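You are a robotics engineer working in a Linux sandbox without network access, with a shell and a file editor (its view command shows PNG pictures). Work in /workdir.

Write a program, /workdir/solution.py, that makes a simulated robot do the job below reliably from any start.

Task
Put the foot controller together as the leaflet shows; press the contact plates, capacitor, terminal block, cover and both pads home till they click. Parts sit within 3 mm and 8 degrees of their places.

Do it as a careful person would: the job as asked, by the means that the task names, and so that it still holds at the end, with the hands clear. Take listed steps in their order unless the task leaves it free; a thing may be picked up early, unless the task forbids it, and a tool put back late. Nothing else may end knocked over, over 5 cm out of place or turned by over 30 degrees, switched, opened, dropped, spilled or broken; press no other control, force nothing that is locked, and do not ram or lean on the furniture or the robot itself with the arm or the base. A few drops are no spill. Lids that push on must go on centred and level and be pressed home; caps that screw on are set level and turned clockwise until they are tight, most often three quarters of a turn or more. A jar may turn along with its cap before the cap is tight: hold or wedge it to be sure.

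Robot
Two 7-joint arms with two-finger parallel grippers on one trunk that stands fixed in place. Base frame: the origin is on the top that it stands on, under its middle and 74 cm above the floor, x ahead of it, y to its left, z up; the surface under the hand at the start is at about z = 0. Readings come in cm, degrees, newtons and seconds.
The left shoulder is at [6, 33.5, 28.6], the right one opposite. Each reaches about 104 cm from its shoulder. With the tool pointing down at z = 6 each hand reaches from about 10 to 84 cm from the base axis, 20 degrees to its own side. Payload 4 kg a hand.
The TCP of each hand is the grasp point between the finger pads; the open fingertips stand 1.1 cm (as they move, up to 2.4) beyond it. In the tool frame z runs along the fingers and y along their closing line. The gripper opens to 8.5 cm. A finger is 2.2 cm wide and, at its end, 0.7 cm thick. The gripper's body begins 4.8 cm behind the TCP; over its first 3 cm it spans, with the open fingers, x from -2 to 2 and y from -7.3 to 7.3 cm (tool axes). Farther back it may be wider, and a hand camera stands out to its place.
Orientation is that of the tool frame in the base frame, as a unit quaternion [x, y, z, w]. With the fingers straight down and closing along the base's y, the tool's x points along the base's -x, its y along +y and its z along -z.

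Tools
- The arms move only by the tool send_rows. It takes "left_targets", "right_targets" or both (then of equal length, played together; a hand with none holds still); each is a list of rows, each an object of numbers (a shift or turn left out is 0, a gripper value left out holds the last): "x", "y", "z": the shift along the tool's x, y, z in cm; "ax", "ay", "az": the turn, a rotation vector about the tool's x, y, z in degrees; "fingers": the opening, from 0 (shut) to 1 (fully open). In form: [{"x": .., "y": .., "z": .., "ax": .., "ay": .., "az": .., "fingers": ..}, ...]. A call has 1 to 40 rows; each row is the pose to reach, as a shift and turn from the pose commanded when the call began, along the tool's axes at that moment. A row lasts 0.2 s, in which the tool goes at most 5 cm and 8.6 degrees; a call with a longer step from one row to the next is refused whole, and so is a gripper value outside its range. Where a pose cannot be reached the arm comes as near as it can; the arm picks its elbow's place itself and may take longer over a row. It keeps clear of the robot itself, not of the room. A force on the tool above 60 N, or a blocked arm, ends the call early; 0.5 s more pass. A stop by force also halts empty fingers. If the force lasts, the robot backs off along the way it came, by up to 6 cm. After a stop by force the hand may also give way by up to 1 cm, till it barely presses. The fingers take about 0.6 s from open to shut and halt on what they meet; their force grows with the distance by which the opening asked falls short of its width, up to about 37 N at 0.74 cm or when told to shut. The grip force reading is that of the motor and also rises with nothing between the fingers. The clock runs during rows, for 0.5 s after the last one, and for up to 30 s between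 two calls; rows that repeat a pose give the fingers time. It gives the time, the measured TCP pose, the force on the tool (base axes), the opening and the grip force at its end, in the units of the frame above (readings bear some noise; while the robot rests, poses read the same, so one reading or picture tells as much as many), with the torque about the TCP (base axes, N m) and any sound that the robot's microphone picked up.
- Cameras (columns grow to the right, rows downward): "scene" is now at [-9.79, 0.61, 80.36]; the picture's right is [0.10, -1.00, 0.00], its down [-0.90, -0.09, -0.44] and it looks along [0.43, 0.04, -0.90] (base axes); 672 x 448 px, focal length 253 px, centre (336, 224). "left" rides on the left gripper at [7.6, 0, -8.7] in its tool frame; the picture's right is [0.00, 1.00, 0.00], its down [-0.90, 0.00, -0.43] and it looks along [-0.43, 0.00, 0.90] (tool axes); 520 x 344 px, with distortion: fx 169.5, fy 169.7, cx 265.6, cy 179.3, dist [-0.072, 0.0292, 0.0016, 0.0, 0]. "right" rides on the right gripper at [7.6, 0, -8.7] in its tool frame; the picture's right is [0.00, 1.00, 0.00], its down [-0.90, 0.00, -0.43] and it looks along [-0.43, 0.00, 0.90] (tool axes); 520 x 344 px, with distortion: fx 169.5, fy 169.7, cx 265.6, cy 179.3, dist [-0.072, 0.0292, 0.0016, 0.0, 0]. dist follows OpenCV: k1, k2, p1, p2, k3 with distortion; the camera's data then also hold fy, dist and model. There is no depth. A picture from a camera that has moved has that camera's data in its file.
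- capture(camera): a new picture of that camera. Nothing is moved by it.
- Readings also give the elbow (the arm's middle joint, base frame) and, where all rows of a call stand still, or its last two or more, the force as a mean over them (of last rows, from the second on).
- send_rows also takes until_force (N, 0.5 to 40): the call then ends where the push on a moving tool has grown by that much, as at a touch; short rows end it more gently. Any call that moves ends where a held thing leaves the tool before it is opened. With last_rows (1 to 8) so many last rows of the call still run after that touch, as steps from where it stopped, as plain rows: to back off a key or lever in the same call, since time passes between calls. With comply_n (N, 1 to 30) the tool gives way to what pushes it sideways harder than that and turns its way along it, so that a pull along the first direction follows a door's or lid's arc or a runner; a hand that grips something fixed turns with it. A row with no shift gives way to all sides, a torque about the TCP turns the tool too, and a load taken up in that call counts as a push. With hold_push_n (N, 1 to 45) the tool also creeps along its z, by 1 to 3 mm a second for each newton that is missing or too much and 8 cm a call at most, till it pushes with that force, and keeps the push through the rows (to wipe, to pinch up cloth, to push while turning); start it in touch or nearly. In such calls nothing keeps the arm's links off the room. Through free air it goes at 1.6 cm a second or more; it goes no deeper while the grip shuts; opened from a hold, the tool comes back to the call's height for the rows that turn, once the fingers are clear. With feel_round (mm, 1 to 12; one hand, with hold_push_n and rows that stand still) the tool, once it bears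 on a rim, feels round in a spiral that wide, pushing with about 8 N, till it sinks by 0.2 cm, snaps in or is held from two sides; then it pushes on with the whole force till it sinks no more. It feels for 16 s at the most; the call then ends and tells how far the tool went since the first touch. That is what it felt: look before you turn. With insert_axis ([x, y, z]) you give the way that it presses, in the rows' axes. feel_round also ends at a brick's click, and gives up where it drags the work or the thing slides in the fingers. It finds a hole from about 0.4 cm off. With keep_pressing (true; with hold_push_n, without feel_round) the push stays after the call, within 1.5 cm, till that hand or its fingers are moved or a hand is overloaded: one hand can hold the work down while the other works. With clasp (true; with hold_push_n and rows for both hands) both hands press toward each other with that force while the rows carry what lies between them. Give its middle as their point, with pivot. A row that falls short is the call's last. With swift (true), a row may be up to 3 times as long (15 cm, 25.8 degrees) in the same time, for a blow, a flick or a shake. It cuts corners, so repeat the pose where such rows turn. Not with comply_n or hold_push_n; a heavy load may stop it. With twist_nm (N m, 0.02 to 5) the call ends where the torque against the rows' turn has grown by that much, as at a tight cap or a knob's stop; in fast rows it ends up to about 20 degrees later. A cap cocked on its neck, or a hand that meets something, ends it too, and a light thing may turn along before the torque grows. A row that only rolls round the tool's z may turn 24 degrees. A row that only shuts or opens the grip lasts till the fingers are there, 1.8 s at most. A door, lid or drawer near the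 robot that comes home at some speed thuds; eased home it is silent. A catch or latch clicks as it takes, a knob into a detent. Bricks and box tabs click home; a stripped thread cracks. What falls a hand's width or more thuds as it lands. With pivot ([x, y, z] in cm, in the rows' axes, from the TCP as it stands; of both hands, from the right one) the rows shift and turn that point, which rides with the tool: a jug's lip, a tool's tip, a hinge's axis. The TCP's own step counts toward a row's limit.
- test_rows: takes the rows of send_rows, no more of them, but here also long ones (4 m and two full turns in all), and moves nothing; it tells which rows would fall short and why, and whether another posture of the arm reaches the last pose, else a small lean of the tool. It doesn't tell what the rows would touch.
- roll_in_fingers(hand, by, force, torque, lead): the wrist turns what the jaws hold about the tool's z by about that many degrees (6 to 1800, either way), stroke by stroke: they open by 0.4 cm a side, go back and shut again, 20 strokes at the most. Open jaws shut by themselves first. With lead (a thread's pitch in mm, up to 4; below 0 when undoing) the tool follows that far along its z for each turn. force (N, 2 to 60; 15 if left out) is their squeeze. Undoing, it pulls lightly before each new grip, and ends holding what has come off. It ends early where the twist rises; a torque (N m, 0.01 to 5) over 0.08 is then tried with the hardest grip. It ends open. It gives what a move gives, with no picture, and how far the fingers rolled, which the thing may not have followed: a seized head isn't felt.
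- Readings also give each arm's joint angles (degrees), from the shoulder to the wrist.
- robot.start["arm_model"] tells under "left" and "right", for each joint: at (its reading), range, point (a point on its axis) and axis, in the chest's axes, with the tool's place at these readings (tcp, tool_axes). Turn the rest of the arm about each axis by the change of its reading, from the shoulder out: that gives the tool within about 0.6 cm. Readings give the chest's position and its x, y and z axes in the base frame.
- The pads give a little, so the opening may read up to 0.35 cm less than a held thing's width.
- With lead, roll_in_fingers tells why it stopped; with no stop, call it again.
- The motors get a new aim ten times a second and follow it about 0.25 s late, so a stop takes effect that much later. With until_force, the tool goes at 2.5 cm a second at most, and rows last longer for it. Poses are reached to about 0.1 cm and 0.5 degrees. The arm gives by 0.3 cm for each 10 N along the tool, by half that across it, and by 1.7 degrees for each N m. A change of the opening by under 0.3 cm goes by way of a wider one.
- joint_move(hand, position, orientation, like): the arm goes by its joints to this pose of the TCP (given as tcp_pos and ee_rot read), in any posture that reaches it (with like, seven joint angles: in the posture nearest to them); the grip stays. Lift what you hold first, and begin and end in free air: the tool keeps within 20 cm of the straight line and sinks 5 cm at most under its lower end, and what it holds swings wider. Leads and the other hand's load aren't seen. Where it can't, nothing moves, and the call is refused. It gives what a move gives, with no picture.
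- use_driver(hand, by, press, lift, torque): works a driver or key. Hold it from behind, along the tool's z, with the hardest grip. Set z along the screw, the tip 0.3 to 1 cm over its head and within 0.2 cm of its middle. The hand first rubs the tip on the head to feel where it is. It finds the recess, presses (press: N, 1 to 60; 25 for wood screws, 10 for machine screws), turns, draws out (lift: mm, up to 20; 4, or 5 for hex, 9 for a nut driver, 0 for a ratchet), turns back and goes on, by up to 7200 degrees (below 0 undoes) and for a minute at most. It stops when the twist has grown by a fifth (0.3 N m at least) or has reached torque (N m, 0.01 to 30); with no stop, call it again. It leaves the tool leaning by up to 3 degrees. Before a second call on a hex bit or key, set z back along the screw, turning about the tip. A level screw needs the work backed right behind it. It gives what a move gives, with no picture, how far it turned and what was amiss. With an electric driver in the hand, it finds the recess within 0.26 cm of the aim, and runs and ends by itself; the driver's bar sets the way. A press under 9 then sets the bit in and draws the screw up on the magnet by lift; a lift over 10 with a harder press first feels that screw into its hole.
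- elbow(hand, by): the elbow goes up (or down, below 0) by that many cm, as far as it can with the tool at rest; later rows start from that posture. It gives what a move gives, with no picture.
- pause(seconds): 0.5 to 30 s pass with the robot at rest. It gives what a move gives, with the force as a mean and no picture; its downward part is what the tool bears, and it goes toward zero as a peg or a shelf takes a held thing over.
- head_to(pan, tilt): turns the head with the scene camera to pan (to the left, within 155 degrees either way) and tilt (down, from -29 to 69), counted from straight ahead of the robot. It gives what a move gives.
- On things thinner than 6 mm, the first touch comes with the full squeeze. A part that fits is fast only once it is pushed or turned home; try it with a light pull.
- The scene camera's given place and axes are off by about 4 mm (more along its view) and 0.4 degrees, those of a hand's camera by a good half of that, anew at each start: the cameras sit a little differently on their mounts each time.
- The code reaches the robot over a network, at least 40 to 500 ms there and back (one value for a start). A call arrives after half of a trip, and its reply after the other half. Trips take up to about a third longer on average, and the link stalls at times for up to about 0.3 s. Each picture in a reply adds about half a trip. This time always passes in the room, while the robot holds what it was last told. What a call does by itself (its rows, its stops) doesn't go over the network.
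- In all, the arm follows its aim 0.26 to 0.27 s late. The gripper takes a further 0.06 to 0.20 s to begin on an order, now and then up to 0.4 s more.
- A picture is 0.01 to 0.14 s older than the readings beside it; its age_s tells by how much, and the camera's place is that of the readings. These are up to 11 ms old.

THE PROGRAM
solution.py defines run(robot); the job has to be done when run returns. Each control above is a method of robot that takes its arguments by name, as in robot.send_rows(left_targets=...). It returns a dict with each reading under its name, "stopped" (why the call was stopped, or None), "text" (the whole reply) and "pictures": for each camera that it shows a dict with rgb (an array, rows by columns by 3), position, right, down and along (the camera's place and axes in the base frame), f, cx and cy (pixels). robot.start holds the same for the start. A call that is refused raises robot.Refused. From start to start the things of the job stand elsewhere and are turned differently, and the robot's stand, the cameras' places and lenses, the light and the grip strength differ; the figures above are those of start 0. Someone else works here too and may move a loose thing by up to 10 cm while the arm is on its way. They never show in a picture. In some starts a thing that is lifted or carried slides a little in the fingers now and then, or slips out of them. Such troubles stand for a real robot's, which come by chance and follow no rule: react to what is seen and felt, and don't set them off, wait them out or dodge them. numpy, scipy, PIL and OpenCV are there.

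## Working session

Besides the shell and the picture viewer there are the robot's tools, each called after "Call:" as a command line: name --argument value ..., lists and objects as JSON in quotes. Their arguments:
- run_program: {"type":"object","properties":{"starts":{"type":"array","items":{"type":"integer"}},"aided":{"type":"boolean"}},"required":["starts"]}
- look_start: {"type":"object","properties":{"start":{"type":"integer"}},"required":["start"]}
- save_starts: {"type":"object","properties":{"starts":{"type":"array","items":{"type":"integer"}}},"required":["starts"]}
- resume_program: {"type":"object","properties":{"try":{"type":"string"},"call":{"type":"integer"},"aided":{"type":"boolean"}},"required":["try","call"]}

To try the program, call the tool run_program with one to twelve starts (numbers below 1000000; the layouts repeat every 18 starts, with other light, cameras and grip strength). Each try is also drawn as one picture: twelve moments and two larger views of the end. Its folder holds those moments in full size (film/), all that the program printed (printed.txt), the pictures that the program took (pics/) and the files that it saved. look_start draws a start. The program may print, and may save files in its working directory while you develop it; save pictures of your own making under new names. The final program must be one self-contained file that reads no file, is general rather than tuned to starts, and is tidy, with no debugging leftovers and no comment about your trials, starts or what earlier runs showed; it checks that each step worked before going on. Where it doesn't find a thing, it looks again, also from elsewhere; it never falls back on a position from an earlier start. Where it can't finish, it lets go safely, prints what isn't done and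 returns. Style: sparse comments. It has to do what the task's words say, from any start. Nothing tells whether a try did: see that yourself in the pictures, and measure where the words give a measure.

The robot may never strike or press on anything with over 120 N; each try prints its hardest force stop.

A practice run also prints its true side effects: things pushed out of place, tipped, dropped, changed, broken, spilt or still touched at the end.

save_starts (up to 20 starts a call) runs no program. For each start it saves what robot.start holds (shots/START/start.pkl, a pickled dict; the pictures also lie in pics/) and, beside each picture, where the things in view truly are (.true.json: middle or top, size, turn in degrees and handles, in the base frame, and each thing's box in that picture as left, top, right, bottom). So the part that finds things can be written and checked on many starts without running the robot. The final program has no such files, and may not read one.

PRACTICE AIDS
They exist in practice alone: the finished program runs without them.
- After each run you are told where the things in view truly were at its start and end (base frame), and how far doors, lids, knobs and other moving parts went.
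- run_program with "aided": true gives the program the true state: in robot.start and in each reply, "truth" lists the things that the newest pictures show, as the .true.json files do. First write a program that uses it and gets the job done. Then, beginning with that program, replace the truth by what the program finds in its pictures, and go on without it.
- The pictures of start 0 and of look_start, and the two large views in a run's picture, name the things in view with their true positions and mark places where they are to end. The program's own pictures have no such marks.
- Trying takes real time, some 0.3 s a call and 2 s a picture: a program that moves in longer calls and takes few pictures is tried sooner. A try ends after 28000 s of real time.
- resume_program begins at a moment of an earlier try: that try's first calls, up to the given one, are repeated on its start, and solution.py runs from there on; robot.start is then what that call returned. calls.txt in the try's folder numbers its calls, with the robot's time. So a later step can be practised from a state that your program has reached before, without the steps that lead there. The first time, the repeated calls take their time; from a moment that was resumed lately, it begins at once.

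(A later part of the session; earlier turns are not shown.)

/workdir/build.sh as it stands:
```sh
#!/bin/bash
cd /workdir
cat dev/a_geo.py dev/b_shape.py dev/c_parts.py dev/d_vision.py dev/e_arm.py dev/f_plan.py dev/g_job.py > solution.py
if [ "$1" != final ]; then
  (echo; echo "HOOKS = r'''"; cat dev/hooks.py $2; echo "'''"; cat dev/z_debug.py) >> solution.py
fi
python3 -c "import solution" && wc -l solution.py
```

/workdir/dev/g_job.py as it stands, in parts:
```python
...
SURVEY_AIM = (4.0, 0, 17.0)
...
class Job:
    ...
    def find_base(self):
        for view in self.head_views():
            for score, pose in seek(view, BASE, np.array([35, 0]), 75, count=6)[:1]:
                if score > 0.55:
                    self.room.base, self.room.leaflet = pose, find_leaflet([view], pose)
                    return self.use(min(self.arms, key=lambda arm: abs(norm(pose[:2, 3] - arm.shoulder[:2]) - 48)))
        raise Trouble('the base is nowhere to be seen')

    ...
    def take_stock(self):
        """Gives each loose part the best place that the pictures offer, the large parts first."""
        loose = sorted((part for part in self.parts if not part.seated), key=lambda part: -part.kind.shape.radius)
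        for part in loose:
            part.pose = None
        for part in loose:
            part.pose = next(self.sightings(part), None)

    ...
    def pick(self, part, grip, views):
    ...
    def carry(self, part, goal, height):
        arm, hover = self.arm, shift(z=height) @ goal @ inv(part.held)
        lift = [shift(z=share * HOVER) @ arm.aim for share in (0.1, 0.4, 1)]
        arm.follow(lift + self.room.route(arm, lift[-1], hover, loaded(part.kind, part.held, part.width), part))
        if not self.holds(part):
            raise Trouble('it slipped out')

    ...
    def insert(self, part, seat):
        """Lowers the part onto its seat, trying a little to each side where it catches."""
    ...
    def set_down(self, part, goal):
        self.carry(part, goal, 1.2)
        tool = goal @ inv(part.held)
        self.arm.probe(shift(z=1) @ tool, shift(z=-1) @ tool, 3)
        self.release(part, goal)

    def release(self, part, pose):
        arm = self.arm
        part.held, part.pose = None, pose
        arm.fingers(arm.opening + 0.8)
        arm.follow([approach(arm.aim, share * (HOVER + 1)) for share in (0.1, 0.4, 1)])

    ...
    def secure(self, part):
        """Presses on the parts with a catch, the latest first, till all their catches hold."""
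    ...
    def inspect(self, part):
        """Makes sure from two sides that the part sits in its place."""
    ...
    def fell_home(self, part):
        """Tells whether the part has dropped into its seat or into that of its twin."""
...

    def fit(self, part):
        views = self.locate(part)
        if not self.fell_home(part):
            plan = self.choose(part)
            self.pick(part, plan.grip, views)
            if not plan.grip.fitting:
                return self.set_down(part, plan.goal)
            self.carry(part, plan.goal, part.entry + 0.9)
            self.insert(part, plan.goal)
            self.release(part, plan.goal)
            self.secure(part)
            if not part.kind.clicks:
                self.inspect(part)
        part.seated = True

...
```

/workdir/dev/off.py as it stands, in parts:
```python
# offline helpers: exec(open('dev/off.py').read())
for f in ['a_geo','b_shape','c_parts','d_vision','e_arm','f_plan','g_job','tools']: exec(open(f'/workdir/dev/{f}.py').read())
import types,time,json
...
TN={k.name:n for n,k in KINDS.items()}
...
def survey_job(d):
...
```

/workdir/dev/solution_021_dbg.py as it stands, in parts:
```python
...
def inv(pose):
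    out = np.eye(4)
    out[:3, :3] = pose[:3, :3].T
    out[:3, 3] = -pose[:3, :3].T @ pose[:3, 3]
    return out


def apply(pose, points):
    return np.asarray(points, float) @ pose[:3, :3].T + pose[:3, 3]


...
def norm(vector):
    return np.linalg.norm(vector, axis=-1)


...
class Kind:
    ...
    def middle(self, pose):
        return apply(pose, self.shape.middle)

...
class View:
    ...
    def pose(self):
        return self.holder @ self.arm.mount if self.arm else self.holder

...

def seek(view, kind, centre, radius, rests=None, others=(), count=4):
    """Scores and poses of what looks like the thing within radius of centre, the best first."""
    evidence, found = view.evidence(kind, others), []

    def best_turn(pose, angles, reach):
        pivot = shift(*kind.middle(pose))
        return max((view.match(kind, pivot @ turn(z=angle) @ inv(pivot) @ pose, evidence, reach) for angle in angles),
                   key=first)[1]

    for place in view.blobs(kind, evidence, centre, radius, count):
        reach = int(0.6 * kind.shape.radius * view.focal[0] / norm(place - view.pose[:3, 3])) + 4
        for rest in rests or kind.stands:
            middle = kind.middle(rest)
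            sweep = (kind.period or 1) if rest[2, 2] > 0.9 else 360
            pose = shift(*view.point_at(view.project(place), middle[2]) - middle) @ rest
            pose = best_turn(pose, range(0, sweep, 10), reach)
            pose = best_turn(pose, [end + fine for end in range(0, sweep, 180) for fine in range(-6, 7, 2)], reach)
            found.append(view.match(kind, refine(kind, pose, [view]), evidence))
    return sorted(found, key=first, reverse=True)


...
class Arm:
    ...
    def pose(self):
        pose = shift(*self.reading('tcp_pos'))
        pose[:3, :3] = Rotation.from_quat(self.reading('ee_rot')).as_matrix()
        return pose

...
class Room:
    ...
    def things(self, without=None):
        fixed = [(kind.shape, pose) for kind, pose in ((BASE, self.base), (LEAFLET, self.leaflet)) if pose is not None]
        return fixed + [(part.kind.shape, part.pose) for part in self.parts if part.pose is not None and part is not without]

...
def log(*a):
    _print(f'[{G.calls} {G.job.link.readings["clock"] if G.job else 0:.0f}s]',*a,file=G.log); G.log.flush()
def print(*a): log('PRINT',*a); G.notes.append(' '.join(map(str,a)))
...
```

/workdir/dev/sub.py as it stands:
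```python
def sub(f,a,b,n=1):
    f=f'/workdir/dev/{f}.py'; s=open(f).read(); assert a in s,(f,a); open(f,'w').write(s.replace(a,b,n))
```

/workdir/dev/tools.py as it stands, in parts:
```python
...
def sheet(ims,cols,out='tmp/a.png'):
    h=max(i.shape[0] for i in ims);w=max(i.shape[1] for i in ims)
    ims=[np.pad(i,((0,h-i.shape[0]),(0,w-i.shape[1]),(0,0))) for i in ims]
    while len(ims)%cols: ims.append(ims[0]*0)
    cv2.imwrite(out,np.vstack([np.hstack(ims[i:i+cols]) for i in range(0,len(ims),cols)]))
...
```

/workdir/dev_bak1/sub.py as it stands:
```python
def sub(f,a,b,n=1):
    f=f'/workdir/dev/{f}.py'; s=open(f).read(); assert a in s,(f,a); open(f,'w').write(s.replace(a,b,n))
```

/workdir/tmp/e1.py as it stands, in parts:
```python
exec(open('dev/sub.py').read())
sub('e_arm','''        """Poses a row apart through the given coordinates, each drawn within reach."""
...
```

```bash
cd /workdir && cat > tmp/t30.py <<'EOF'
exec(open('dev/off.py').read())
d=sys.argv[1]; job,vs,bv=survey_job(d); job.bench_views=bv
base=job.room.base
truth={}
for v in bv:
    for t in v.D['truth'] or []: truth[(t['name'],round(t['centre'][0]),round(t['centre'][1]))]=t
print('leaflet',apply(inv(base),job.room.leaflet[:3,3]) if job.room.leaflet is not None else None)
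job.take_stock()
for p in job.parts:
    if p.kind.name not in sys.argv[2:]: continue
    print(p.kind.name,[apply(inv(base),t['centre']) for k,t in truth.items() if k[0]==TN[p.kind.name]])
    others=job.room.things(p)
    for v in bv:
        print(v.name,apply(inv(base),apply(v.holder,SURVEY_AIM)),[(round(s,2),apply(inv(base),p.kind.middle(q)).round(1)[:2].tolist()) for s,q in seek(v,p.kind,apply(v.holder,SURVEY_AIM),21,p.kind.stands,others)])
sheet([v.D['pic']['rgb'][...,::-1].astype(np.uint8) for v in bv],3)
EOF
python3 tmp/t30.py runs/021_start26 'porcelain plate' spring
```

```text
leaflet [ 1.546 34.525  0.   ]
porcelain plate [array([-27.69 ,  17.617,   0.4  ])]
start26/v006_x_survey [-21.81  -11.02   -0.195] [(0.52, [-31.3, -19.6]), (0.51, [-31.3, -19.6]), (0.49, [-31.2, 8.6]), (0.47, [-18.6, -22.9])]
start26/v007_x_survey [-22.078  10.964   0.261] [(0.46, [-30.8, -9.1]), (0.45, [-30.6, 3.1]), (0.44, [-31.1, 8.8]), (0.37, [-36.3, 10.8])]
start26/v008_x_survey [-0.118 10.826 -0.164] []
start26/v009_x_survey [ -0.33  -10.844  -0.054] [(0.36, [15.3, -28.8]), (0.35, [-13.4, -19.7])]
start26/v010_x_survey [ 22.2   -11.136   0.216] [(0.35, [14.2, -27.0]), (0.08, [38.0, 4.0])]
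start26/v011_x_survey [22.001 11.342 -0.235] [(0.06, [37.9, -1.9]), (-0.1, [36.0, 6.3])]
spring [array([ -7.408, -15.094,   1.1  ])]
start26/v006_x_survey [-21.81  -11.02   -0.195] [(0.62, [-7.2, -15.0]), (0.45, [-32.4, -12.7]), (0.37, [-31.9, 4.2]), (0.37, [-31.6, 0.5])]
start26/v007_x_survey [-22.078  10.964   0.261] [(0.38, [-36.3, 7.4]), (0.33, [-32.1, -2.5]), (0.26, [-31.8, 0.5]), (0.25, [-31.7, 0.8])]
start26/v008_x_survey [-0.118 10.826 -0.164] []
start26/v009_x_survey [ -0.33  -10.844  -0.054] [(0.78, [-7.5, -15.3]), (0.36, [14.8, -29.8])]
start26/v010_x_survey [ 22.2   -11.136   0.216] [(0.43, [13.2, -27.0]), (0.23, [30.0, -1.2]), (0.21, [30.0, -1.3]), (0.17, [29.8, 6.5])]
start26/v011_x_survey [22.001 11.342 -0.235] [(0.2, [29.1, 8.3]), (0.16, [29.3, 24.3]), (0.11, [31.1, 19.5]), (0.06, [31.0, 0.1])]
```

View /workdir/tmp/a.png

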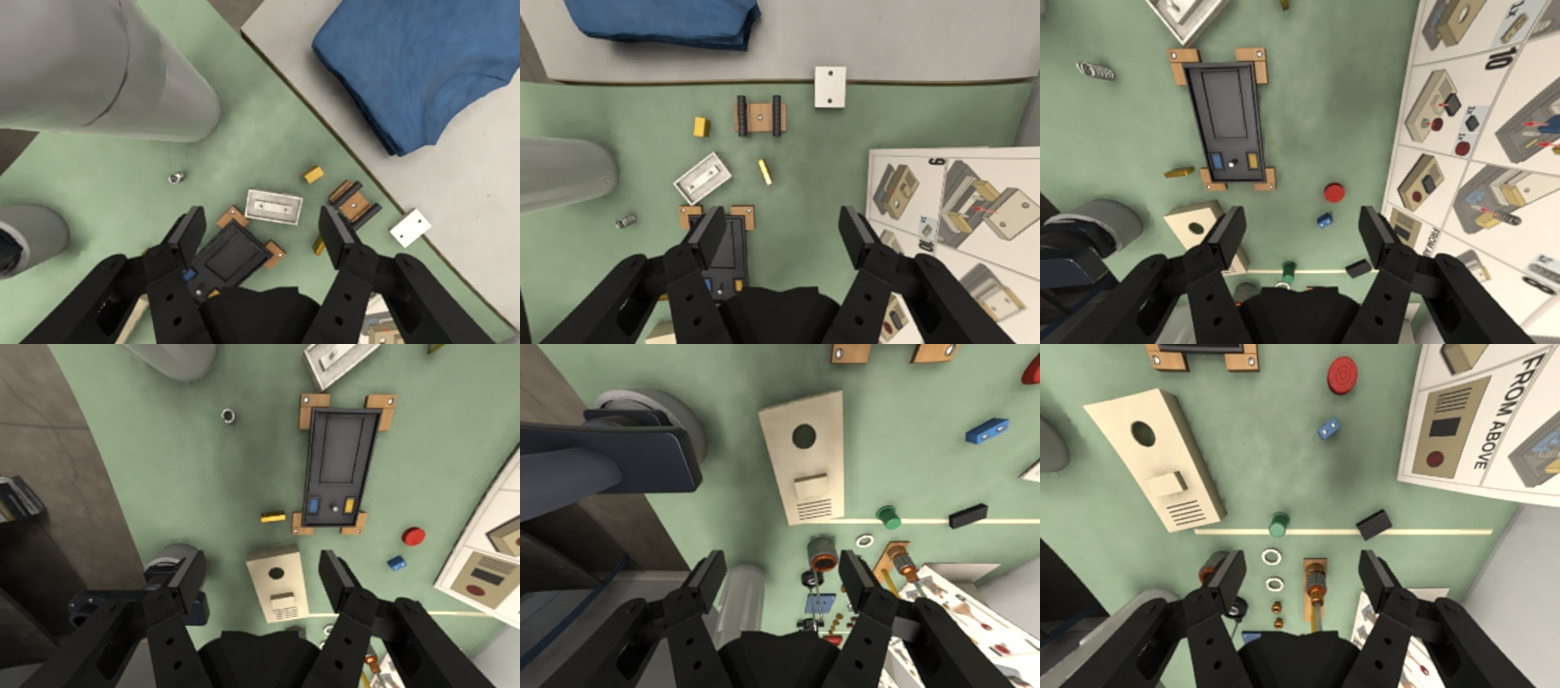

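```bash
cd /workdir && python3 - <<'EOF'
exec(open('dev/sub.py').read())
sub('d_vision',"def seek(view, kind, centre, radius, rests=None, others=(), count=4):","def seek(view, kind, centre, radius, rests=None, others=(), count=8):")
sub('g_job',"np.array([35, 0]), 75, count=6)","np.array([35, 0]), 75)")
sub('g_job','''            self.pick(part, plan.grip, views)
            if not plan.grip.fitting:
                return self.set_down(part, plan.goal)
            self.carry(part, plan.goal, part.entry + 0.9)
            self.insert(part, plan.goal)
            self.release(part, plan.goal)
            self.secure(part)
            if not part.kind.clicks:
                self.inspect(part)
''','''            self.pick(part, plan.grip, views)
            if part.kind.clicks and self.fell_home(part):
                self.release(part, part.pose)
            elif not plan.grip.fitting:
                return self.set_down(part, plan.goal)
            else:
                self.put_in(part, plan.goal)
''')
sub('g_job','''    def fit(self, part):''','''    def put_in(self, part, seat):
        self.carry(part, seat, part.entry + 0.9)
        self.insert(part, seat)
        self.release(part, seat)
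        self.secure(part)
        if not part.kind.clicks:
            self.inspect(part)

    def fit(self, part):''')
EOF
time python3 tmp/t30.py runs/021_start26 'porcelain plate'
```

```text
leaflet [ 1.546 34.525  0.   ]
porcelain plate [array([-27.69 ,  17.617,   0.4  ])]
start26/v006_x_survey [-21.81  -11.02   -0.195] [(0.52, [-31.3, -19.6]), (0.51, [-31.3, -19.6]), (0.49, [-31.2, 8.6]), (0.48, [-31.0, -19.6]), (0.47, [-18.6, -22.9]), (0.42, [-30.7, -11.2]), (0.42, [-30.5, 2.5]), (0.35, [-31.1, -3.4])]
start26/v007_x_survey [-22.078  10.964   0.261] [(0.9, [-27.7, 17.7]), (0.46, [-30.8, -9.1]), (0.45, [-30.6, 3.1]), (0.44, [-31.1, 8.8]), (0.44, [-30.5, 3.1]), (0.44, [-31.0, 28.0]), (0.37, [-36.3, 10.8]), (0.32, [-36.0, 27.5])]
start26/v008_x_survey [-0.118 10.826 -0.164] []
start26/v009_x_survey [ -0.33  -10.844  -0.054] [(0.36, [15.3, -28.8]), (0.35, [-13.4, -19.7])]
start26/v010_x_survey [ 22.2   -11.136   0.216] [(0.35, [14.2, -27.0]), (0.08, [38.0, 4.0])]
start26/v011_x_survey [22.001 11.342 -0.235] [(0.06, [37.9, -1.9]), (-0.1, [36.0, 6.3])]
real	0m26.830s
user	0m26.868s
sys	0m0.176s
```

```bash
cd /workdir && cat > tmp/t31.py <<'EOF'
exec(open('dev/off.py').read())
from multiprocessing import Pool
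cv2.setNumThreads(1)
def one(d):
    try: job,vs,bv=survey_job(d)
    except Exception as e: return d,'skip'
    job.bench_views=bv; base=job.room.base
    truth={}
    for v in bv:
        for t in v.D['truth'] or []: truth[(t['name'],round(t['centre'][0]),round(t['centre'][1]))]=t
    t0=time.process_time(); job.take_stock(); out=[]
    for p in job.parts:
        ts=[np.array(t['centre']) for k,t in truth.items() if k[0]==TN[p.kind.name]]
        if p.pose is None or not ts or min(norm(p.kind.middle(p.pose)-t) for t in ts)>1.2:
            out.append((p.kind.name,None if p.pose is None else apply(inv(base),p.pose[:3,3]).round(1).tolist(),[apply(inv(base),t).round(1).tolist() for t in ts]))
    return d,round(time.process_time()-t0),out
ds=sorted(d for g in sys.argv[1:] for d in glob.glob(g))
with Pool(2) as P:
    for r in P.imap(one,ds): print(*r,flush=True)
EOF
OMP_NUM_THREADS=1 OPENBLAS_NUM_THREADS=1 timeout 570 python3 tmp/t31.py 'runs/021_*' 'runs/019_*' 'runs/017_*' 'runs/018_*'
```

```text
runs/017_start12 22 []
runs/017_start13 22 []
runs/017_start14 23 []
runs/017_start3 20 []
runs/017_start8 20 []
runs/017_start9 21 []
runs/018_start13 21 []
runs/018_start15 21 []
runs/018_start16 20 []
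runs/018_start17 21 []
runs/019_start18 24 []
runs/019_start19 25 []
runs/019_start20 23 []
runs/019_start22 19 []
runs/019_start23 22 []
runs/019_start24 24 []
runs/019_start27 skip
runs/019_start34 skip
runs/021_start21 23 []
runs/021_start24 24 []
runs/021_start25 19 []
runs/021_start26 24 []
runs/021_start27 26 []
runs/021_start28 26 []
runs/021_start29 21 []
runs/021_start34 26 []
```

```bash
cd /workdir && ./build.sh dbg
```

```text
1601 solution.py
```

Call:
run_program --starts '[30,31,32,33,35,36,37,38,39,40]' --aided true

```text
start 30: the program ran to its end; ended at 1218 s after 569 calls; force stops 0; side effects: none; picture: runs/022_start30/film.png
truly, at the start (base frame, cm): porcelain block middle [23.9, 33.6, 1.3], turned -48.0 degrees; carbon rod middle [31.4, 40.5, 1.4], turned -90.0 degrees; carbon rod middle [36.4, 40.5, 1.4], turned -90.0 degrees; porcelain plate middle [39.2, 23.7, 0.4], turned -173.0 degrees; return spring middle [15.3, 3.8, 1.1], turned -98.0 degrees; plunger middle [36.7, -6.7, 1.7], turned -80.0 degrees; contact plate middle [41.4, 32.3, 1.1], turned 120.0 degrees; contact plate middle [48.3, 16.4, 1.1], turned -117.0 degrees; capacitor middle [9.7, 21.6, 1.0], turned 111.0 degrees; terminal block middle [25.6, 2.6, 0.9], turned -16.0 degrees; controller cover middle [16.9, -7.8, 2.0], turned 13.0 degrees; toe pad middle [41.5, 7.3, 0.6], turned -59.0 degrees; heel pad middle [44.7, -13.9, 0.6], turned -17.0 degrees; folded blue t-shirt middle [23.6, 58.5, 3.1], turned -89.0 degrees; armature middle [39.9, -23.1, 6.7], turned -90.0 degrees; controller base middle [26.4, 17.0, 1.3], turned -90.0 degrees
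truly, at the end (base frame, cm): plunger middle [26.4, 12.3, 3.2], turned -110.0 degrees; controller cover middle [26.4, 17.0, 3.1], turned -90.0 degrees; toe pad middle [26.4, 12.3, 4.7], turned -80.0 degrees; heel pad middle [26.4, 18.5, 4.9], turned 90.0 degrees; top end bell middle [24.9, -65.0, 2.5], turned -90.0 degrees; folded blue t-shirt middle [23.6, 58.5, 3.1], turned -89.0 degrees; folded blue t-shirt middle [23.9, 58.9, 1.0], turned -91.0 degrees; red sock middle [27.1, 81.2, 0.7], its own corners (two of the hem, then the upper outer ends) [[13.8, 93.8, 1.5], [22.6, 74.3, 0.3], [44.6, 72.9, 0.8], [44.6, 80.4, 1.3]], the middle of its top edge [25.3, 83.4, 0.5], 100% lying open; red sock middle [27.1, 81.3, 0.2], its own corners (two of the hem, then the upper outer ends) [[13.6, 94.1, 0.5], [22.5, 74.3, 0.1], [44.7, 72.9, 0.2], [44.6, 80.6, 0.2]], the middle of its top edge [25.3, 83.6, 0.1], 100% lying open; new gear middle [24.4, -89.5, 0.8], turned -90.0 degrees; scrap tray middle [37.4, -88.5, 1.1], turned -88.0 degrees; thrust collar middle [37.4, -45.0, 0.4], turned -90.0 degrees; bronze bush middle [31.9, -38.5, 0.9], turned -90.0 degrees
done 13 cpu 159 | The contact plate: it slipped out. | The heel pad: it slipped out. | The heel pad: it does not go in. | The foot controller is assembled.

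start 31: the program ran to its end; ended at 713 s after 330 calls; force stops 0; side effects: none; picture: runs/022_start31/film.png
truly, at the start (base frame, cm): porcelain block middle [38.7, 22.8, 1.3], turned -163.0 degrees; carbon rod middle [31.4, 35.5, 1.4], turned -90.0 degrees; carbon rod middle [36.4, 35.5, 1.4], turned -90.0 degrees; porcelain plate middle [4.7, 15.6, 0.4], turned 128.0 degrees; return spring middle [47.2, 26.7, 1.1], turned 56.0 degrees; plunger middle [15.5, 0.1, 1.7], turned 44.0 degrees; contact plate middle [42.3, 30.4, 1.1], turned -74.0 degrees; contact plate middle [39.8, 15.7, 1.1], turned 94.0 degrees; capacitor middle [18.2, 19.2, 1.0], turned -134.0 degrees; terminal block middle [46.6, 34.4, 0.9], turned -166.0 degrees; controller cover middle [27.6, -12.0, 2.0], turned 112.0 degrees; toe pad middle [48.4, -9.3, 0.6], turned 153.0 degrees; heel pad middle [42.2, 2.6, 0.6], turned 11.0 degrees; folded blue t-shirt middle [23.6, 53.5, 3.1], turned -89.0 degrees; controller base middle [26.4, 12.0, 1.3], turned -90.0 degrees; folded blue t-shirt middle [23.9, 53.9, 1.0], turned -91.0 degrees
truly, at the end (base frame, cm): plunger middle [26.5, 7.3, 3.2], turned -97.0 degrees; terminal block middle [23.5, 7.2, 1.6], turned -91.0 degrees; controller cover middle [26.4, 12.0, 3.1], turned -90.0 degrees; toe pad middle [26.5, 7.3, 4.7], turned -142.0 degrees; heel pad middle [26.4, 13.5, 4.9], turned 90.0 degrees; top end bell middle [24.9, -70.0, 2.5], turned -90.0 degrees; folded blue t-shirt middle [23.6, 53.5, 3.1], turned -89.0 degrees; red sock middle [27.1, 76.2, 0.7], its own corners (two of the hem, then the upper outer ends) [[13.7, 88.8, 1.5], [22.5, 69.3, 0.3], [44.6, 67.9, 0.8], [44.5, 75.4, 1.3]], the middle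 of its top edge [25.3, 78.5, 0.5], 100% lying open; red sock middle [27.1, 76.3, 0.2], its own corners (two of the hem, then the upper outer ends) [[13.6, 89.1, 0.5], [22.5, 69.3, 0.1], [44.7, 67.9, 0.2], [44.6, 75.6, 0.2]], the middle of its top edge [25.2, 78.6, 0.1], 100% lying open; folded blue t-shirt middle [23.9, 53.9, 1.0], turned -91.0 degrees; thrust collar middle [37.4, -50.0, 0.4], turned -90.0 degrees; bronze bush middle [31.9, -43.5, 0.9], turned -90.0 degrees; stud sleeve middle [39.9, -41.1, 4.5], turned -90.0 degrees; new gear middle [24.4, -94.5, 0.8], turned -90.0 degrees; motor leaflet middle [59.3, -54.5, 13.3], turned -90.0 degrees; studded end bell middle [22.4, -38.5, 6.0], turned -90.0 degrees
done 13 cpu 67 | The foot controller is assembled.

start 32: the program ran to its end; ended at 512 s after 337 calls; force stops 0; side effects: none; picture: runs/022_start32/film.png
truly, at the start (base frame, cm): porcelain block middle [8.8, 9.4, 1.3], turned 64.0 degrees; carbon rod middle [26.4, 35.5, 1.4], turned -90.0 degrees; carbon rod middle [31.4, 35.5, 1.4], turned -90.0 degrees; porcelain plate middle [9.0, 22.1, 0.4], turned -28.0 degrees; return spring middle [15.4, 23.2, 1.1], turned -34.0 degrees; plunger middle [39.4, 23.8, 1.7], turned 19.0 degrees; contact plate middle [37.0, 2.7, 1.1], turned 108.0 degrees; contact plate middle [34.4, 29.0, 1.1], turned -170.0 degrees; capacitor middle [26.3, 26.2, 1.0], turned 97.0 degrees; terminal block middle [39.5, -6.8, 0.9], turned -102.0 degrees; controller cover middle [20.6, -9.6, 2.0], turned -141.0 degrees; toe pad middle [35.0, -16.0, 0.6], turned 148.0 degrees; heel pad middle [38.6, 11.6, 0.6], turned 155.0 degrees; controller leaflet middle [54.6, 9.4, 13.3], turned -93.0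 degrees; controller base middle [21.4, 12.0, 1.3], turned -90.0 degrees; armature middle [34.9, -28.1, 6.7], turned -90.0 degrees
truly, at the end (base frame, cm): carbon rod middle [20.1, 15.2, 1.9], turned 90.0 degrees; carbon rod middle [22.7, 15.3, 1.9], turned 90.0 degrees; plunger middle [21.4, 7.2, 3.2], turned 148.0 degrees; contact plate middle [21.4, 11.8, 2.4], turned 89.0 degrees; contact plate middle [21.4, 18.6, 2.4], turned 90.0 degrees; capacitor middle [24.3, 7.2, 1.7], turned 90.0 degrees; terminal block middle [18.5, 7.1, 1.6], turned -89.0 degrees; controller cover middle [21.4, 12.0, 3.1], turned -90.0 degrees; toe pad middle [21.4, 7.2, 4.7], turned 164.0 degrees; heel pad middle [21.4, 13.5, 4.9], turned -90.0 degrees; top end bell middle [19.9, -70.0, 2.5], turned -90.0 degrees; red sock middle [22.1, 76.2, 0.7], its own corners (two of the hem, then the upper outer ends) [[8.8, 88.8, 1.5], [17.6, 69.3, 0.3], [39.6, 67.9, 0.8], [39.6, 75.4, 1.3]], the middle of its top edge [20.3, 78.4, 0.5], 100% lying open; folded blue t-shirt middle [18.6, 53.5, 3.1], turned -89.0 degrees; red sock middle [22.1, 76.3, 0.2], its own corners (two of the hem, then the upper outer ends) [[8.6, 89.1, 0.5], [17.5, 69.3, 0.1], [39.7, 67.9, 0.2], [39.6, 75.6, 0.2]], the middle of its top edge [20.3, 78.6, 0.1], 100% lying open; folded blue t-shirt middle [18.9, 53.9, 1.0], turned -91.0 degrees; thrust collar middle [32.4, -50.0, 0.4], turned -90.0 degrees
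done 13 cpu 65 | The porcelain block: it does not go in. | The foot controller is assembled.

start 33: the program ran to its end; ended at 577 s after 331 calls; force stops 0; side effects: none; picture: runs/022_start33/film.png
truly, at the start (base frame, cm): porcelain block middle [23.0, 35.4, 1.3], turned -79.0 degrees; carbon rod middle [31.4, 35.5, 1.4], turned -90.0 degrees; carbon rod middle [36.4, 35.5, 1.4], turned -90.0 degrees; porcelain plate middle [43.1, 7.9, 0.4], turned -174.0 degrees; return spring middle [17.1, 28.9, 1.1], turned -79.0 degrees; plunger middle [32.1, -14.9, 1.7], turned 66.0 degrees; contact plate middle [11.7, 7.8, 1.1], turned -124.0 degrees; contact plate middle [17.7, 33.8, 1.1], turned 4.0 degrees; capacitor middle [43.0, 27.9, 1.0], turned -122.0 degrees; terminal block middle [28.6, -8.2, 0.9], turned -6.0 degrees; controller cover middle [13.8, -12.9, 2.0], turned -14.0 degrees; toe pad middle [15.7, 2.4, 0.6], turned 161.0 degrees; heel pad middle [39.0, -19.3, 0.6], turned -99.0 degrees; controller leaflet middle [59.8, 6.9, 13.3], turned -91.0 degrees; armature middle [39.9, -28.1, 6.7], turned -90.0 degrees; oil ring middle [31.9, -24.9, 0.4], turned -90.0 degrees
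truly, at the end (base frame, cm): porcelain block middle [26.4, 15.2, 2.0], turned -90.0 degrees; porcelain plate middle [26.4, 15.2, 2.9], turned -90.0 degrees; plunger middle [26.4, 7.1, 3.2], turned 149.0 degrees; contact plate middle [26.4, 11.8, 2.4], turned -91.0 degrees; capacitor middle [29.3, 7.2, 1.7], turned -90.0 degrees; terminal block middle [23.5, 7.2, 1.6], turned -90.0 degrees; controller cover middle [26.4, 12.0, 3.1], turned -90.0 degrees; toe pad middle [26.4, 7.1, 4.7], turned 145.0 degrees; heel pad middle [26.4, 13.5, 4.9], turned -90.0 degrees; top end bell middle [24.9, -70.0, 2.5], turned -90.0 degrees; folded blue t-shirt middle [23.6, 53.5, 3.1], turned -89.0 degrees; red sock middle [27.1, 76.2, 0.7], its own corners (two of the hem, then the upper outer ends) [[13.7, 88.8, 1.5], [22.5, 69.3, 0.3], [44.6, 67.9, 0.8], [44.5, 75.4, 1.3]], the middle of its top edge [25.3, 78.5, 0.5], 100% lying open; red sock middle [27.1, 76.3, 0.2], its own corners (two of the hem, then the upper outer ends) [[13.6, 89.1, 0.5], [22.5, 69.3, 0.1], [44.7, 67.9, 0.2], [44.6, 75.6, 0.2]], the middle of its top edge [25.2, 78.6, 0.1], 100% lying open; folded blue t-shirt middle [23.9, 53.9, 1.0], turned -91.0 degrees; thrust collar middle [37.4, -50.0, 0.4], turned -90.0 degrees; bronze bush middle [31.9, -43.5, 0.9], turned -90.0 degrees
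done 13 cpu 64 | The foot controller is assembled.

start 35: the program ran to its end; ended at 602 s after 332 calls; force stops 0; side effects: none; picture: runs/022_start35/film.png
truly, at the start (base frame, cm): porcelain block middle [14.5, 25.9, 1.3], turned -92.0 degrees; carbon rod middle [31.4, 36.0, 1.4], turned -90.0 degrees; carbon rod middle [36.4, 35.5, 1.4], turned -90.0 degrees; porcelain plate middle [39.3, 20.2, 0.4], turned 96.0 degrees; return spring middle [22.2, 0.0, 1.1], turned -158.0 degrees; plunger middle [42.1, 1.3, 1.7], turned 176.0 degrees; contact plate middle [28.5, 31.3, 1.1], turned -10.0 degrees; contact plate middle [42.7, 36.1, 1.1], turned -127.0 degrees; capacitor middle [45.0, 21.6, 1.0], turned 133.0 degrees; terminal block middle [15.3, 4.9, 0.9], turned -151.0 degrees; controller cover middle [20.0, -12.5, 2.0], turned -23.0 degrees; toe pad middle [40.3, 13.2, 0.6], turned 5.0 degrees; heel pad middle [38.1, -9.4, 0.6], turned 38.0 degrees; controller base middle [26.4, 12.0, 1.3], turned -90.0 degrees; controller leaflet middle [62.1, 14.1, 13.3], turned -90.0 degrees; folded blue t-shirt middle [23.6, 53.5, 3.1], turned -89.0 degrees
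truly, at the end (base frame, cm): porcelain block middle [26.4, 15.2, 2.0], turned -90.0 degrees; porcelain plate middle [26.4, 15.2, 2.9], turned 90.0 degrees; plunger middle [26.4, 7.2, 3.2], turned 62.0 degrees; contact plate middle [26.4, 18.6, 2.4], turned 89.0 degrees; contact plate middle [26.4, 11.8, 2.4], turned 90.0 degrees; capacitor middle [29.3, 7.2, 1.7], turned 90.0 degrees; terminal block middle [23.5, 7.2, 1.6], turned 91.0 degrees; controller cover middle [26.4, 12.0, 3.1], turned -90.0 degrees; toe pad middle [26.4, 7.2, 4.7], turned 34.0 degrees; heel pad middle [26.4, 13.5, 4.9], turned 90.0 degrees; top end bell middle [24.9, -70.0, 2.5], turned -90.0 degrees; folded blue t-shirt middle [23.6, 53.5, 3.1], turned -89.0 degrees; red sock middle [27.1, 76.2, 0.7], its own corners (two of the hem, then the upper outer ends) [[13.7, 88.8, 1.5], [22.5, 69.3, 0.3], [44.6, 67.9, 0.8], [44.5, 75.4, 1.3]], the middle of its top edge [25.3, 78.5, 0.5], 100% lying open; red sock middle [27.1, 76.3, 0.2], its own corners (two of the hem, then the upper outer ends) [[13.6, 89.1, 0.5], [22.5, 69.3, 0.1], [44.7, 67.9, 0.2], [44.6, 75.6, 0.2]], the middle of its top edge [25.2, 78.6, 0.1], 100% lying open; folded blue t-shirt middle [23.9, 53.9, 1.0], turned -91.0 degrees; bronze bush middle [31.9, -43.5, 0.9], turned -90.0 degrees
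done 13 cpu 66 | The foot controller is assembled.

start 36: the program ran to its end; ended at 517 s after 319 calls; force stops 0; side effects: none; picture: runs/022_start36/film.png
truly, at the start (base frame, cm): porcelain block middle [16.2, 16.2, 1.3], turned -111.0 degrees; carbon rod middle [31.4, 35.5, 1.4], turned -90.0 degrees; carbon rod middle [36.4, 35.5, 1.4], turned -90.0 degrees; porcelain plate middle [42.1, 28.7, 0.4], turned 19.0 degrees; return spring middle [42.6, 5.4, 1.1], turned -77.0 degrees; plunger middle [40.9, 0.4, 1.7], turned -98.0 degrees; contact plate middle [34.4, 4.3, 1.1], turned 62.0 degrees; contact plate middle [34.3, 24.1, 1.1], turned -110.0 degrees; capacitor middle [45.8, 11.3, 1.0], turned 121.0 degrees; terminal block middle [25.5, 25.2, 0.9], turned -52.0 degrees; controller cover middle [19.5, -9.8, 2.0], turned 101.0 degrees; toe pad middle [44.0, -9.1, 0.6], turned -74.0 degrees; heel pad middle [31.8, -12.3, 0.6], turned 14.0 degrees; folded blue t-shirt middle [23.6, 53.5, 3.1], turned -89.0 degrees; controller leaflet middle [59.9, 10.8, 13.3], turned -89.0 degrees; folded blue t-shirt middle [23.9, 53.9, 1.0], turned -91.0 degrees
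truly, at the end (base frame, cm): terminal block middle [23.5, 7.2, 1.6], turned -89.0 degrees; controller cover middle [26.4, 12.0, 3.1], turned -90.0 degrees; toe pad middle [26.4, 7.2, 4.7], turned -20.0 degrees; heel pad middle [26.4, 13.5, 4.9], turned 90.0 degrees; top end bell middle [24.9, -70.0, 2.5], turned -90.0 degrees; folded blue t-shirt middle [23.6, 53.5, 3.1], turned -89.0 degrees; red sock middle [27.1, 76.2, 0.7], its own corners (two of the hem, then the upper outer ends) [[13.8, 88.8, 1.5], [22.6, 69.3, 0.3], [44.6, 67.9, 0.8], [44.6, 75.4, 1.3]], the middle of its top edge [25.3, 78.4, 0.5], 100% lying open; red sock middle [27.1, 76.3, 0.2], its own corners (two of the hem, then the upper outer ends) [[13.6, 89.1, 0.5], [22.5, 69.3, 0.1], [44.7, 67.9, 0.2], [44.6, 75.6, 0.2]], the middle of its top edge [25.3, 78.6, 0.1], 100% lying open; folded blue t-shirt middle [23.9, 53.9, 1.0], turned -91.0 degrees; thrust collar middle [37.4, -50.0, 0.4], turned -90.0 degrees; bronze bush middle [31.9, -43.5, 0.9], turned -90.0 degrees; stud sleeve middle [39.9, -41.1, 4.5], turned -90.0 degrees; new gear middle [24.4, -94.5, 0.8], turned -90.0 degrees; motor leaflet middle [59.3, -54.5, 13.3], turned -90.0 degrees; scrap tray middle [37.4, -93.5, 1.1], turned -88.0 degrees; studded end bell middle [22.4, -38.5, 6.0], turned -90.0 degrees
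done 13 cpu 67 | The foot controller is assembled.

start 37: the program ran to its end; ended at 602 s after 350 calls; force stops 0; side effects: none; picture: runs/022_start37/film.png
truly, at the start (base frame, cm): porcelain block middle [41.6, 26.7, 1.3], turned 14.0 degrees; carbon rod middle [31.4, 35.5, 1.4], turned -90.0 degrees; carbon rod middle [36.4, 35.5, 1.4], turned -90.0 degrees; porcelain plate middle [42.8, 35.3, 0.4], turned -87.0 degrees; return spring middle [12.7, 2.6, 1.1], turned 132.0 degrees; plunger middle [32.1, 25.1, 1.7], turned 61.0 degrees; contact plate middle [13.3, 15.3, 1.1], turned -55.0 degrees; contact plate middle [20.3, 33.8, 1.1], turned -75.0 degrees; capacitor middle [33.7, -17.6, 1.0], turned 123.0 degrees; terminal block middle [44.6, 19.5, 0.9], turned -28.0 degrees; controller cover middle [18.5, -12.7, 2.0], turned 176.0 degrees; toe pad middle [20.4, -2.0, 0.6], turned 108.0 degrees; heel pad middle [35.0, -5.9, 0.6], turned -14.0 degrees; controller leaflet middle [59.1, 4.0, 13.3], turned -85.0 degrees; folded blue t-shirt middle [23.6, 53.5, 3.1], turned -89.0 degrees; folded blue t-shirt middle [23.9, 53.9, 1.0], turned -91.0 degrees
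truly, at the end (base frame, cm): porcelain block middle [26.5, 15.3, 2.0], turned -90.0 degrees; porcelain plate middle [26.5, 15.2, 2.9], turned 90.0 degrees; plunger middle [26.4, 7.3, 3.2], turned 138.0 degrees; contact plate middle [26.5, 18.7, 2.4], turned -90.0 degrees; contact plate middle [26.5, 11.9, 2.4], turned -89.0 degrees; capacitor middle [29.4, 7.2, 1.7], turned 90.0 degrees; terminal block middle [23.6, 7.2, 1.6], turned -90.0 degrees; controller cover middle [26.5, 12.0, 3.1], turned -90.0 degrees; toe pad middle [26.4, 7.3, 4.7], turned 89.0 degrees; heel pad middle [26.5, 13.5, 4.9], turned 90.0 degrees; top end bell middle [24.9, -70.0, 2.5], turned -90.0 degrees; folded blue t-shirt middle [23.6, 53.5, 3.1], turned -89.0 degrees; red sock middle [27.1, 76.2, 0.7], its own corners (two of the hem, then the upper outer ends) [[13.7, 88.8, 1.5], [22.5, 69.3, 0.3], [44.6, 67.9, 0.8], [44.5, 75.4, 1.3]], the middle of its top edge [25.3, 78.5, 0.5], 100% lying open; red sock middle [27.1, 76.3, 0.2], its own corners (two of the hem, then the upper outer ends) [[13.6, 89.1, 0.5], [22.5, 69.3, 0.1], [44.7, 67.9, 0.2], [44.6, 75.6, 0.2]], the middle of its top edge [25.2, 78.6, 0.1], 100% lying open; folded blue t-shirt middle [23.9, 53.9, 1.0], turned -91.0 degrees; thrust collar middle [37.4, -50.0, 0.4], turned -90.0 degrees
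done 13 cpu 69 | The foot controller is assembled.

start 38: the program ran to its end; ended at 544 s after 336 calls; force stops 0; side effects: none; picture: runs/022_start38/film.png
truly, at the start (base frame, cm): porcelain block middle [11.3, 20.5, 1.3], turned 93.0 degrees; carbon rod middle [31.4, 35.5, 1.4], turned -90.0 degrees; carbon rod middle [36.4, 35.5, 1.4], turned -90.0 degrees; porcelain plate middle [16.2, 10.8, 0.4], turned -23.0 degrees; return spring middle [40.0, 15.5, 1.1], turned 93.0 degrees; plunger middle [44.7, -9.7, 1.7], turned 150.0 degrees; contact plate middle [37.5, -3.4, 1.1], turned 108.0 degrees; contact plate middle [35.3, 15.4, 1.1], turned 61.0 degrees; capacitor middle [8.7, 5.3, 1.0], turned -166.0 degrees; terminal block middle [34.6, 23.6, 0.9], turned -120.0 degrees; controller cover middle [24.3, -13.7, 2.0], turned 20.0 degrees; toe pad middle [44.5, 7.5, 0.6], turned 137.0 degrees; heel pad middle [36.6, 9.3, 0.6], turned 172.0 degrees; folded blue t-shirt middle [23.6, 53.5, 3.1], turned -89.0 degrees; folded blue t-shirt middle [23.9, 53.9, 1.0], turned -91.0 degrees; controller leaflet middle [60.0, 9.3, 13.3], turned -90.0 degrees
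truly, at the end (base frame, cm): porcelain block middle [26.4, 15.1, 2.0], turned 90.0 degrees; carbon rod middle [27.7, 15.2, 1.9], turned -90.0 degrees; porcelain plate middle [26.4, 15.1, 2.9], turned -90.0 degrees; plunger middle [26.4, 7.3, 3.2], turned -151.0 degrees; contact plate middle [26.4, 18.5, 2.4], turned 90.0 degrees; contact plate middle [26.4, 11.7, 2.4], turned 90.0 degrees; capacitor middle [29.3, 7.2, 1.7], turned -90.0 degrees; terminal block middle [23.5, 7.2, 1.6], turned -90.0 degrees; controller cover middle [26.4, 12.0, 3.1], turned -90.0 degrees; toe pad middle [26.4, 7.3, 4.7], turned 150.0 degrees; heel pad middle [26.4, 13.5, 4.9], turned -90.0 degrees; top end bell middle [24.9, -70.0, 2.5], turned -90.0 degrees; folded blue t-shirt middle [23.6, 53.5, 3.1], turned -89.0 degrees; red sock middle [27.1, 76.2, 0.7], its own corners (two of the hem, then the upper outer ends) [[13.8, 88.8, 1.5], [22.6, 69.3, 0.3], [44.6, 67.9, 0.8], [44.6, 75.4, 1.3]], the middle of its top edge [25.3, 78.4, 0.5], 100% lying open; red sock middle [27.1, 76.3, 0.2], its own corners (two of the hem, then the upper outer ends) [[13.6, 89.1, 0.5], [22.5, 69.3, 0.1], [44.7, 67.9, 0.2], [44.6, 75.6, 0.2]], the middle of its top edge [25.3, 78.6, 0.1], 100% lying open; folded blue t-shirt middle [23.9, 53.9, 1.0], turned -91.0 degrees
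done 13 cpu 67 | The cover: it is not where it was. | The foot controller is assembled.

start 39: the program ran to its end; ended at 470 s after 288 calls; force stops 0; side effects: none; picture: runs/022_start39/film.png
truly, at the start (base frame, cm): porcelain block middle [52.4, 60.4, 1.3], turned 37.0 degrees; carbon rod middle [75.6, 52.4, 1.4], turned -135.0 degrees; carbon rod middle [79.1, 48.9, 1.4], turned -135.0 degrees; porcelain plate middle [79.8, 37.3, 0.4], turned -71.0 degrees; return spring middle [33.9, 42.9, 1.1], turned -112.0 degrees; plunger middle [71.5, 39.7, 1.7], turned 143.0 degrees; contact plate middle [66.1, 51.7, 1.1], turned -53.0 degrees; contact plate middle [71.8, 45.3, 1.1], turned 34.0 degrees; capacitor middle [60.8, 53.2, 1.0], turned -59.0 degrees; terminal block middle [75.4, 31.7, 0.9], turned -91.0 degrees; controller cover middle [36.8, 27.5, 2.0], turned -44.0 degrees; toe pad middle [41.3, 45.3, 0.6], turned 100.0 degrees; heel pad middle [53.4, 23.5, 0.6], turned -3.0 degrees; armature middle [36.6, 1.4, 6.7], turned -135.0 degrees; stud sleeve middle [31.5, -3.7, 4.5], turned -135.0 degrees; stud sleeve middle [27.4, -7.8, 4.5], turned -135.0 degrees
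truly, at the end (base frame, cm): plunger middle [52.1, 35.9, 3.2], turned -137.0 degrees; capacitor middle [54.1, 33.9, 1.7], turned -135.0 degrees; controller cover middle [55.5, 39.3, 3.1], turned -135.0 degrees; toe pad middle [52.1, 35.9, 4.7], turned 111.0 degrees; heel pad middle [56.5, 40.4, 4.9], turned 46.0 degrees; stud sleeve middle [31.5, -3.7, 4.5], turned -135.0 degrees; stud sleeve middle [27.4, -7.8, 4.5], turned -135.0 degrees; armature middle [36.6, 1.4, 6.7], turned -135.0 degrees; motor leaflet middle [31.7, -31.0, 13.3], turned -135.0 degrees; bronze bush middle [24.0, 0.1, 0.9], turned -135.0 degrees; bronze bush middle [20.1, -3.8, 0.9], turned -135.0 degrees; oil ring middle [28.4, 4.5, 0.4], turned -135.0 degrees; studded end bell middle [16.9, 6.4, 6.0], turned -135.0 degrees; field ring middle [25.7, 14.6, 2.6], turned -135.0 degrees; thrust collar middle [19.4, -12.3, 0.4], turned -135.0 degrees; oil ring middle [33.2, 9.3, 0.4], turned -135.0 degrees
done 13 cpu 56 | The foot controller is assembled.

start 40: the program ran to its end; ended at 538 s after 304 calls; force stops 0; side effects: none; picture: runs/022_start40/film.png
truly, at the start (base frame, cm): porcelain block middle [44.9, 47.6, 1.3], turned -151.0 degrees; carbon rod middle [75.6, 52.4, 1.4], turned -135.0 degrees; carbon rod middle [79.1, 48.9, 1.4], turned -135.0 degrees; porcelain plate middle [63.3, 54.4, 0.4], turned -134.0 degrees; return spring middle [63.1, 27.0, 1.1], turned 54.0 degrees; plunger middle [48.9, -1.5, 1.7], turned -130.0 degrees; contact plate middle [59.4, 63.2, 1.1], turned 110.0 degrees; contact plate middle [54.7, 19.6, 1.1], turned 32.0 degrees; capacitor middle [66.1, 34.3, 1.0], turned 108.0 degrees; terminal block middle [50.4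, 7.5, 0.9], turned 117.0 degrees; controller cover middle [39.5, 27.2, 2.0], turned 129.0 degrees; toe pad middle [43.8, 4.9, 0.6], turned -50.0 degrees; heel pad middle [72.9, 39.2, 0.6], turned -51.0 degrees; armature middle [36.6, 1.4, 6.7], turned -135.0 degrees; stud sleeve middle [31.5, -3.7, 4.5], turned -135.0 degrees; stud sleeve middle [27.4, -7.8, 4.5], turned -135.0 degrees
truly, at the end (base frame, cm): controller cover middle [55.4, 39.3, 3.1], turned -135.0 degrees; toe pad middle [52.1, 35.9, 4.7], turned -14.0 degrees; heel pad middle [56.5, 40.4, 4.9], turned -135.0 degrees; stud sleeve middle [31.5, -3.7, 4.5], turned -135.0 degrees; stud sleeve middle [27.4, -7.8, 4.5], turned -135.0 degrees; motor leaflet middle [31.7, -31.0, 13.3], turned -135.0 degrees; armature middle [36.6, 1.4, 6.7], turned -135.0 degrees; bronze bush middle [24.0, 0.1, 0.9], turned -135.0 degrees; bronze bush middle [20.1, -3.8, 0.9], turned -135.0 degrees; oil ring middle [28.4, 4.5, 0.4], turned -135.0 degrees; studded end bell middle [16.9, 6.4, 6.0], turned -135.0 degrees; field ring middle [25.7, 14.6, 2.6], turned -135.0 degrees; oil ring middle [33.2, 9.3, 0.4], turned -135.0 degrees
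done 13 cpu 58 | The foot controller is assembled.
```

```bash
cd /workdir; cat > dev/ev.sh <<'EOF'
#!/bin/bash
# events of a run
for d in /workdir/runs/$1_start*; do echo "== ${d##*/}"; grep -E "TROUBLE|EXTRA|STOP|pop|thud|study|untangle|FELL|press|check_slide|let_go|TEST| 0\.[0-5][0-9] v" $d/log.txt | cut -c1-${2:-170}; done
EOF
chmod +x dev/ev.sh; dev/ev.sh 022
```

```text
== 022_start30
[149 287s]   STOP stopped in row 10 (left hand): the held thing left the tool; the commanded pose is now the measured one ['carry']
[149 287s] carry TROUBLE it slipped out
[152 292s] let_go b[-9.53  5.52  1.09] lean 
[166 328s] study contact plate 0.68 v34 b[-19.38   9.56   0.37] lean 90 ERR [ 0.07  0.07 -0.03] yaw 68.5 ttilt 90
[202 419s] study contact plate 0.99 v43 b[-19.33   9.49   0.37] lean 90 ERR [ 0.01  0.02 -0.03] yaw 62.6 ttilt 90
[226 481s] study contact plate 0.92 v47 b[ 1.97 11.95  1.09] lean 0 ERR [-0.04  0.03 -0.01] yaw -0.1 ttilt 0
[242 522s] check_slide v49 b[-6.57  0.08  4.52] lean 0 ERR [-0.01 -0.02  0.02] yaw 0.6 ttilt 0
[380 769s]   STOP stopped in row 14 (right hand): the held thing left the tool; the commanded pose is now the measured one ['carry']
[380 769s] carry TROUBLE it slipped out
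[383 774s] let_go b[11.2   7.14  0.6 ] lean 
[395 794s] study heel pad 0.64 v74 b[22.46  7.63  0.58] lean 0 ERR [ 0.03  0.04 -0.02] yaw -0.3 ttilt 180
[434 892s] study heel pad 0.85 v83 b[22.45  7.65  0.58] lean 0 ERR [ 0.05  0.05 -0.02] yaw 0.0 ttilt 180
[450 943s] check_slide v85 b[-1.51  0.04  6.52] lean 0 ERR [ 0.05  0.02 -0.08] yaw 0.3 ttilt 180
[470 980s] insert TROUBLE it does not go in
[475 990s] let_go b[  0.   -13.01   0.58] le
[487 1011s] study heel pad 1.03 v88 b[ -0.09 -12.92   0.58] lean 0
[512 1078s] study heel pad 0.95 v92 b[-0.1  13.01  1.64] lean 90 ERR [ 0.02 -0.   -0.06] yaw -13.3 ttilt 90
[535 1132s] study heel pad 0.91 v96 b[-0.12 13.03  0.58] lean 0 ERR [ 0.04  0.01 -0.02] yaw -0.5 ttilt 0
[567 1206s] press toe pad
== 022_start31
[233 499s]   HEARD pop ['release']
[237 508s] press capacitor
== 022_start32
[66 117s] check_slide v15 b[-3.27  0.01  3.31] lean 0 ERR [ 0.01 -0.02  0.51] yaw 0.2 ttilt 0
[86 138s] insert TROUBLE it does not go in
[91 147s] let_go b[ -2.01 -23.     1.28] le
[103 163s] study porcelain block 0.91 v18 b[ -2.14 -22.96   1.27] lean 0 ERR [ 0.04  0.03 -0.03] yaw 0.3 ttilt 0
== 022_start33
[229 384s] press capacitor
[232 395s]   TEST right hand would fall short: row 22 (row 22: the arm would meet the other arm; short by 0.5 cm and 0.0 degrees; another posture of the arm reaches the l
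== 022_start35
[140 243s]   TEST right hand would fall short: row 23, 24, 25 (row 23: the arm would meet the other arm; short by 3.3 cm and 2.0 degrees; another posture of the arm reach
[141 243s]   TEST right hand would fall short: row 23, 24 (row 23: the arm would meet the other arm; short by 3.3 cm and 2.0 degrees; another posture of the arm reaches t
[142 243s]   TEST right hand would fall short: row 23, 24, 25, 26 (row 23: the arm would meet the other arm; short by 3.3 cm and 1.0 degrees; another posture of the arm r
[160 287s] press contact plate
[218 398s] press terminal block
[313 562s] check_slide v54 b[-1.47  0.02  6.57] lean 0 ERR [ 0.02 -0.11 -0.03] yaw 0.0 ttilt 0
== 022_start36
== 022_start37
[168 280s]   HEARD pop ['release']
[172 287s] press contact plate
[254 430s] close_look plunger 0.51 v46 b[-13.08   5.72   1.66] lean 0 ERR [ 0.02 -0.01 -0.04] yaw 0.0 ttilt 0
== 022_start38
[280 436s] pick TROUBLE it is not where it was
[283 440s] let_go b[25.62 -2.1   1.98] lean 
== 022_start39
== 022_start40
[186 333s] press terminal block
[241 422s] check_slide v43 b[4.9 0.1 5.4] lean 0 ERR [ 0.05 -0.04  0.  ] yaw 0.0 ttilt 0
```

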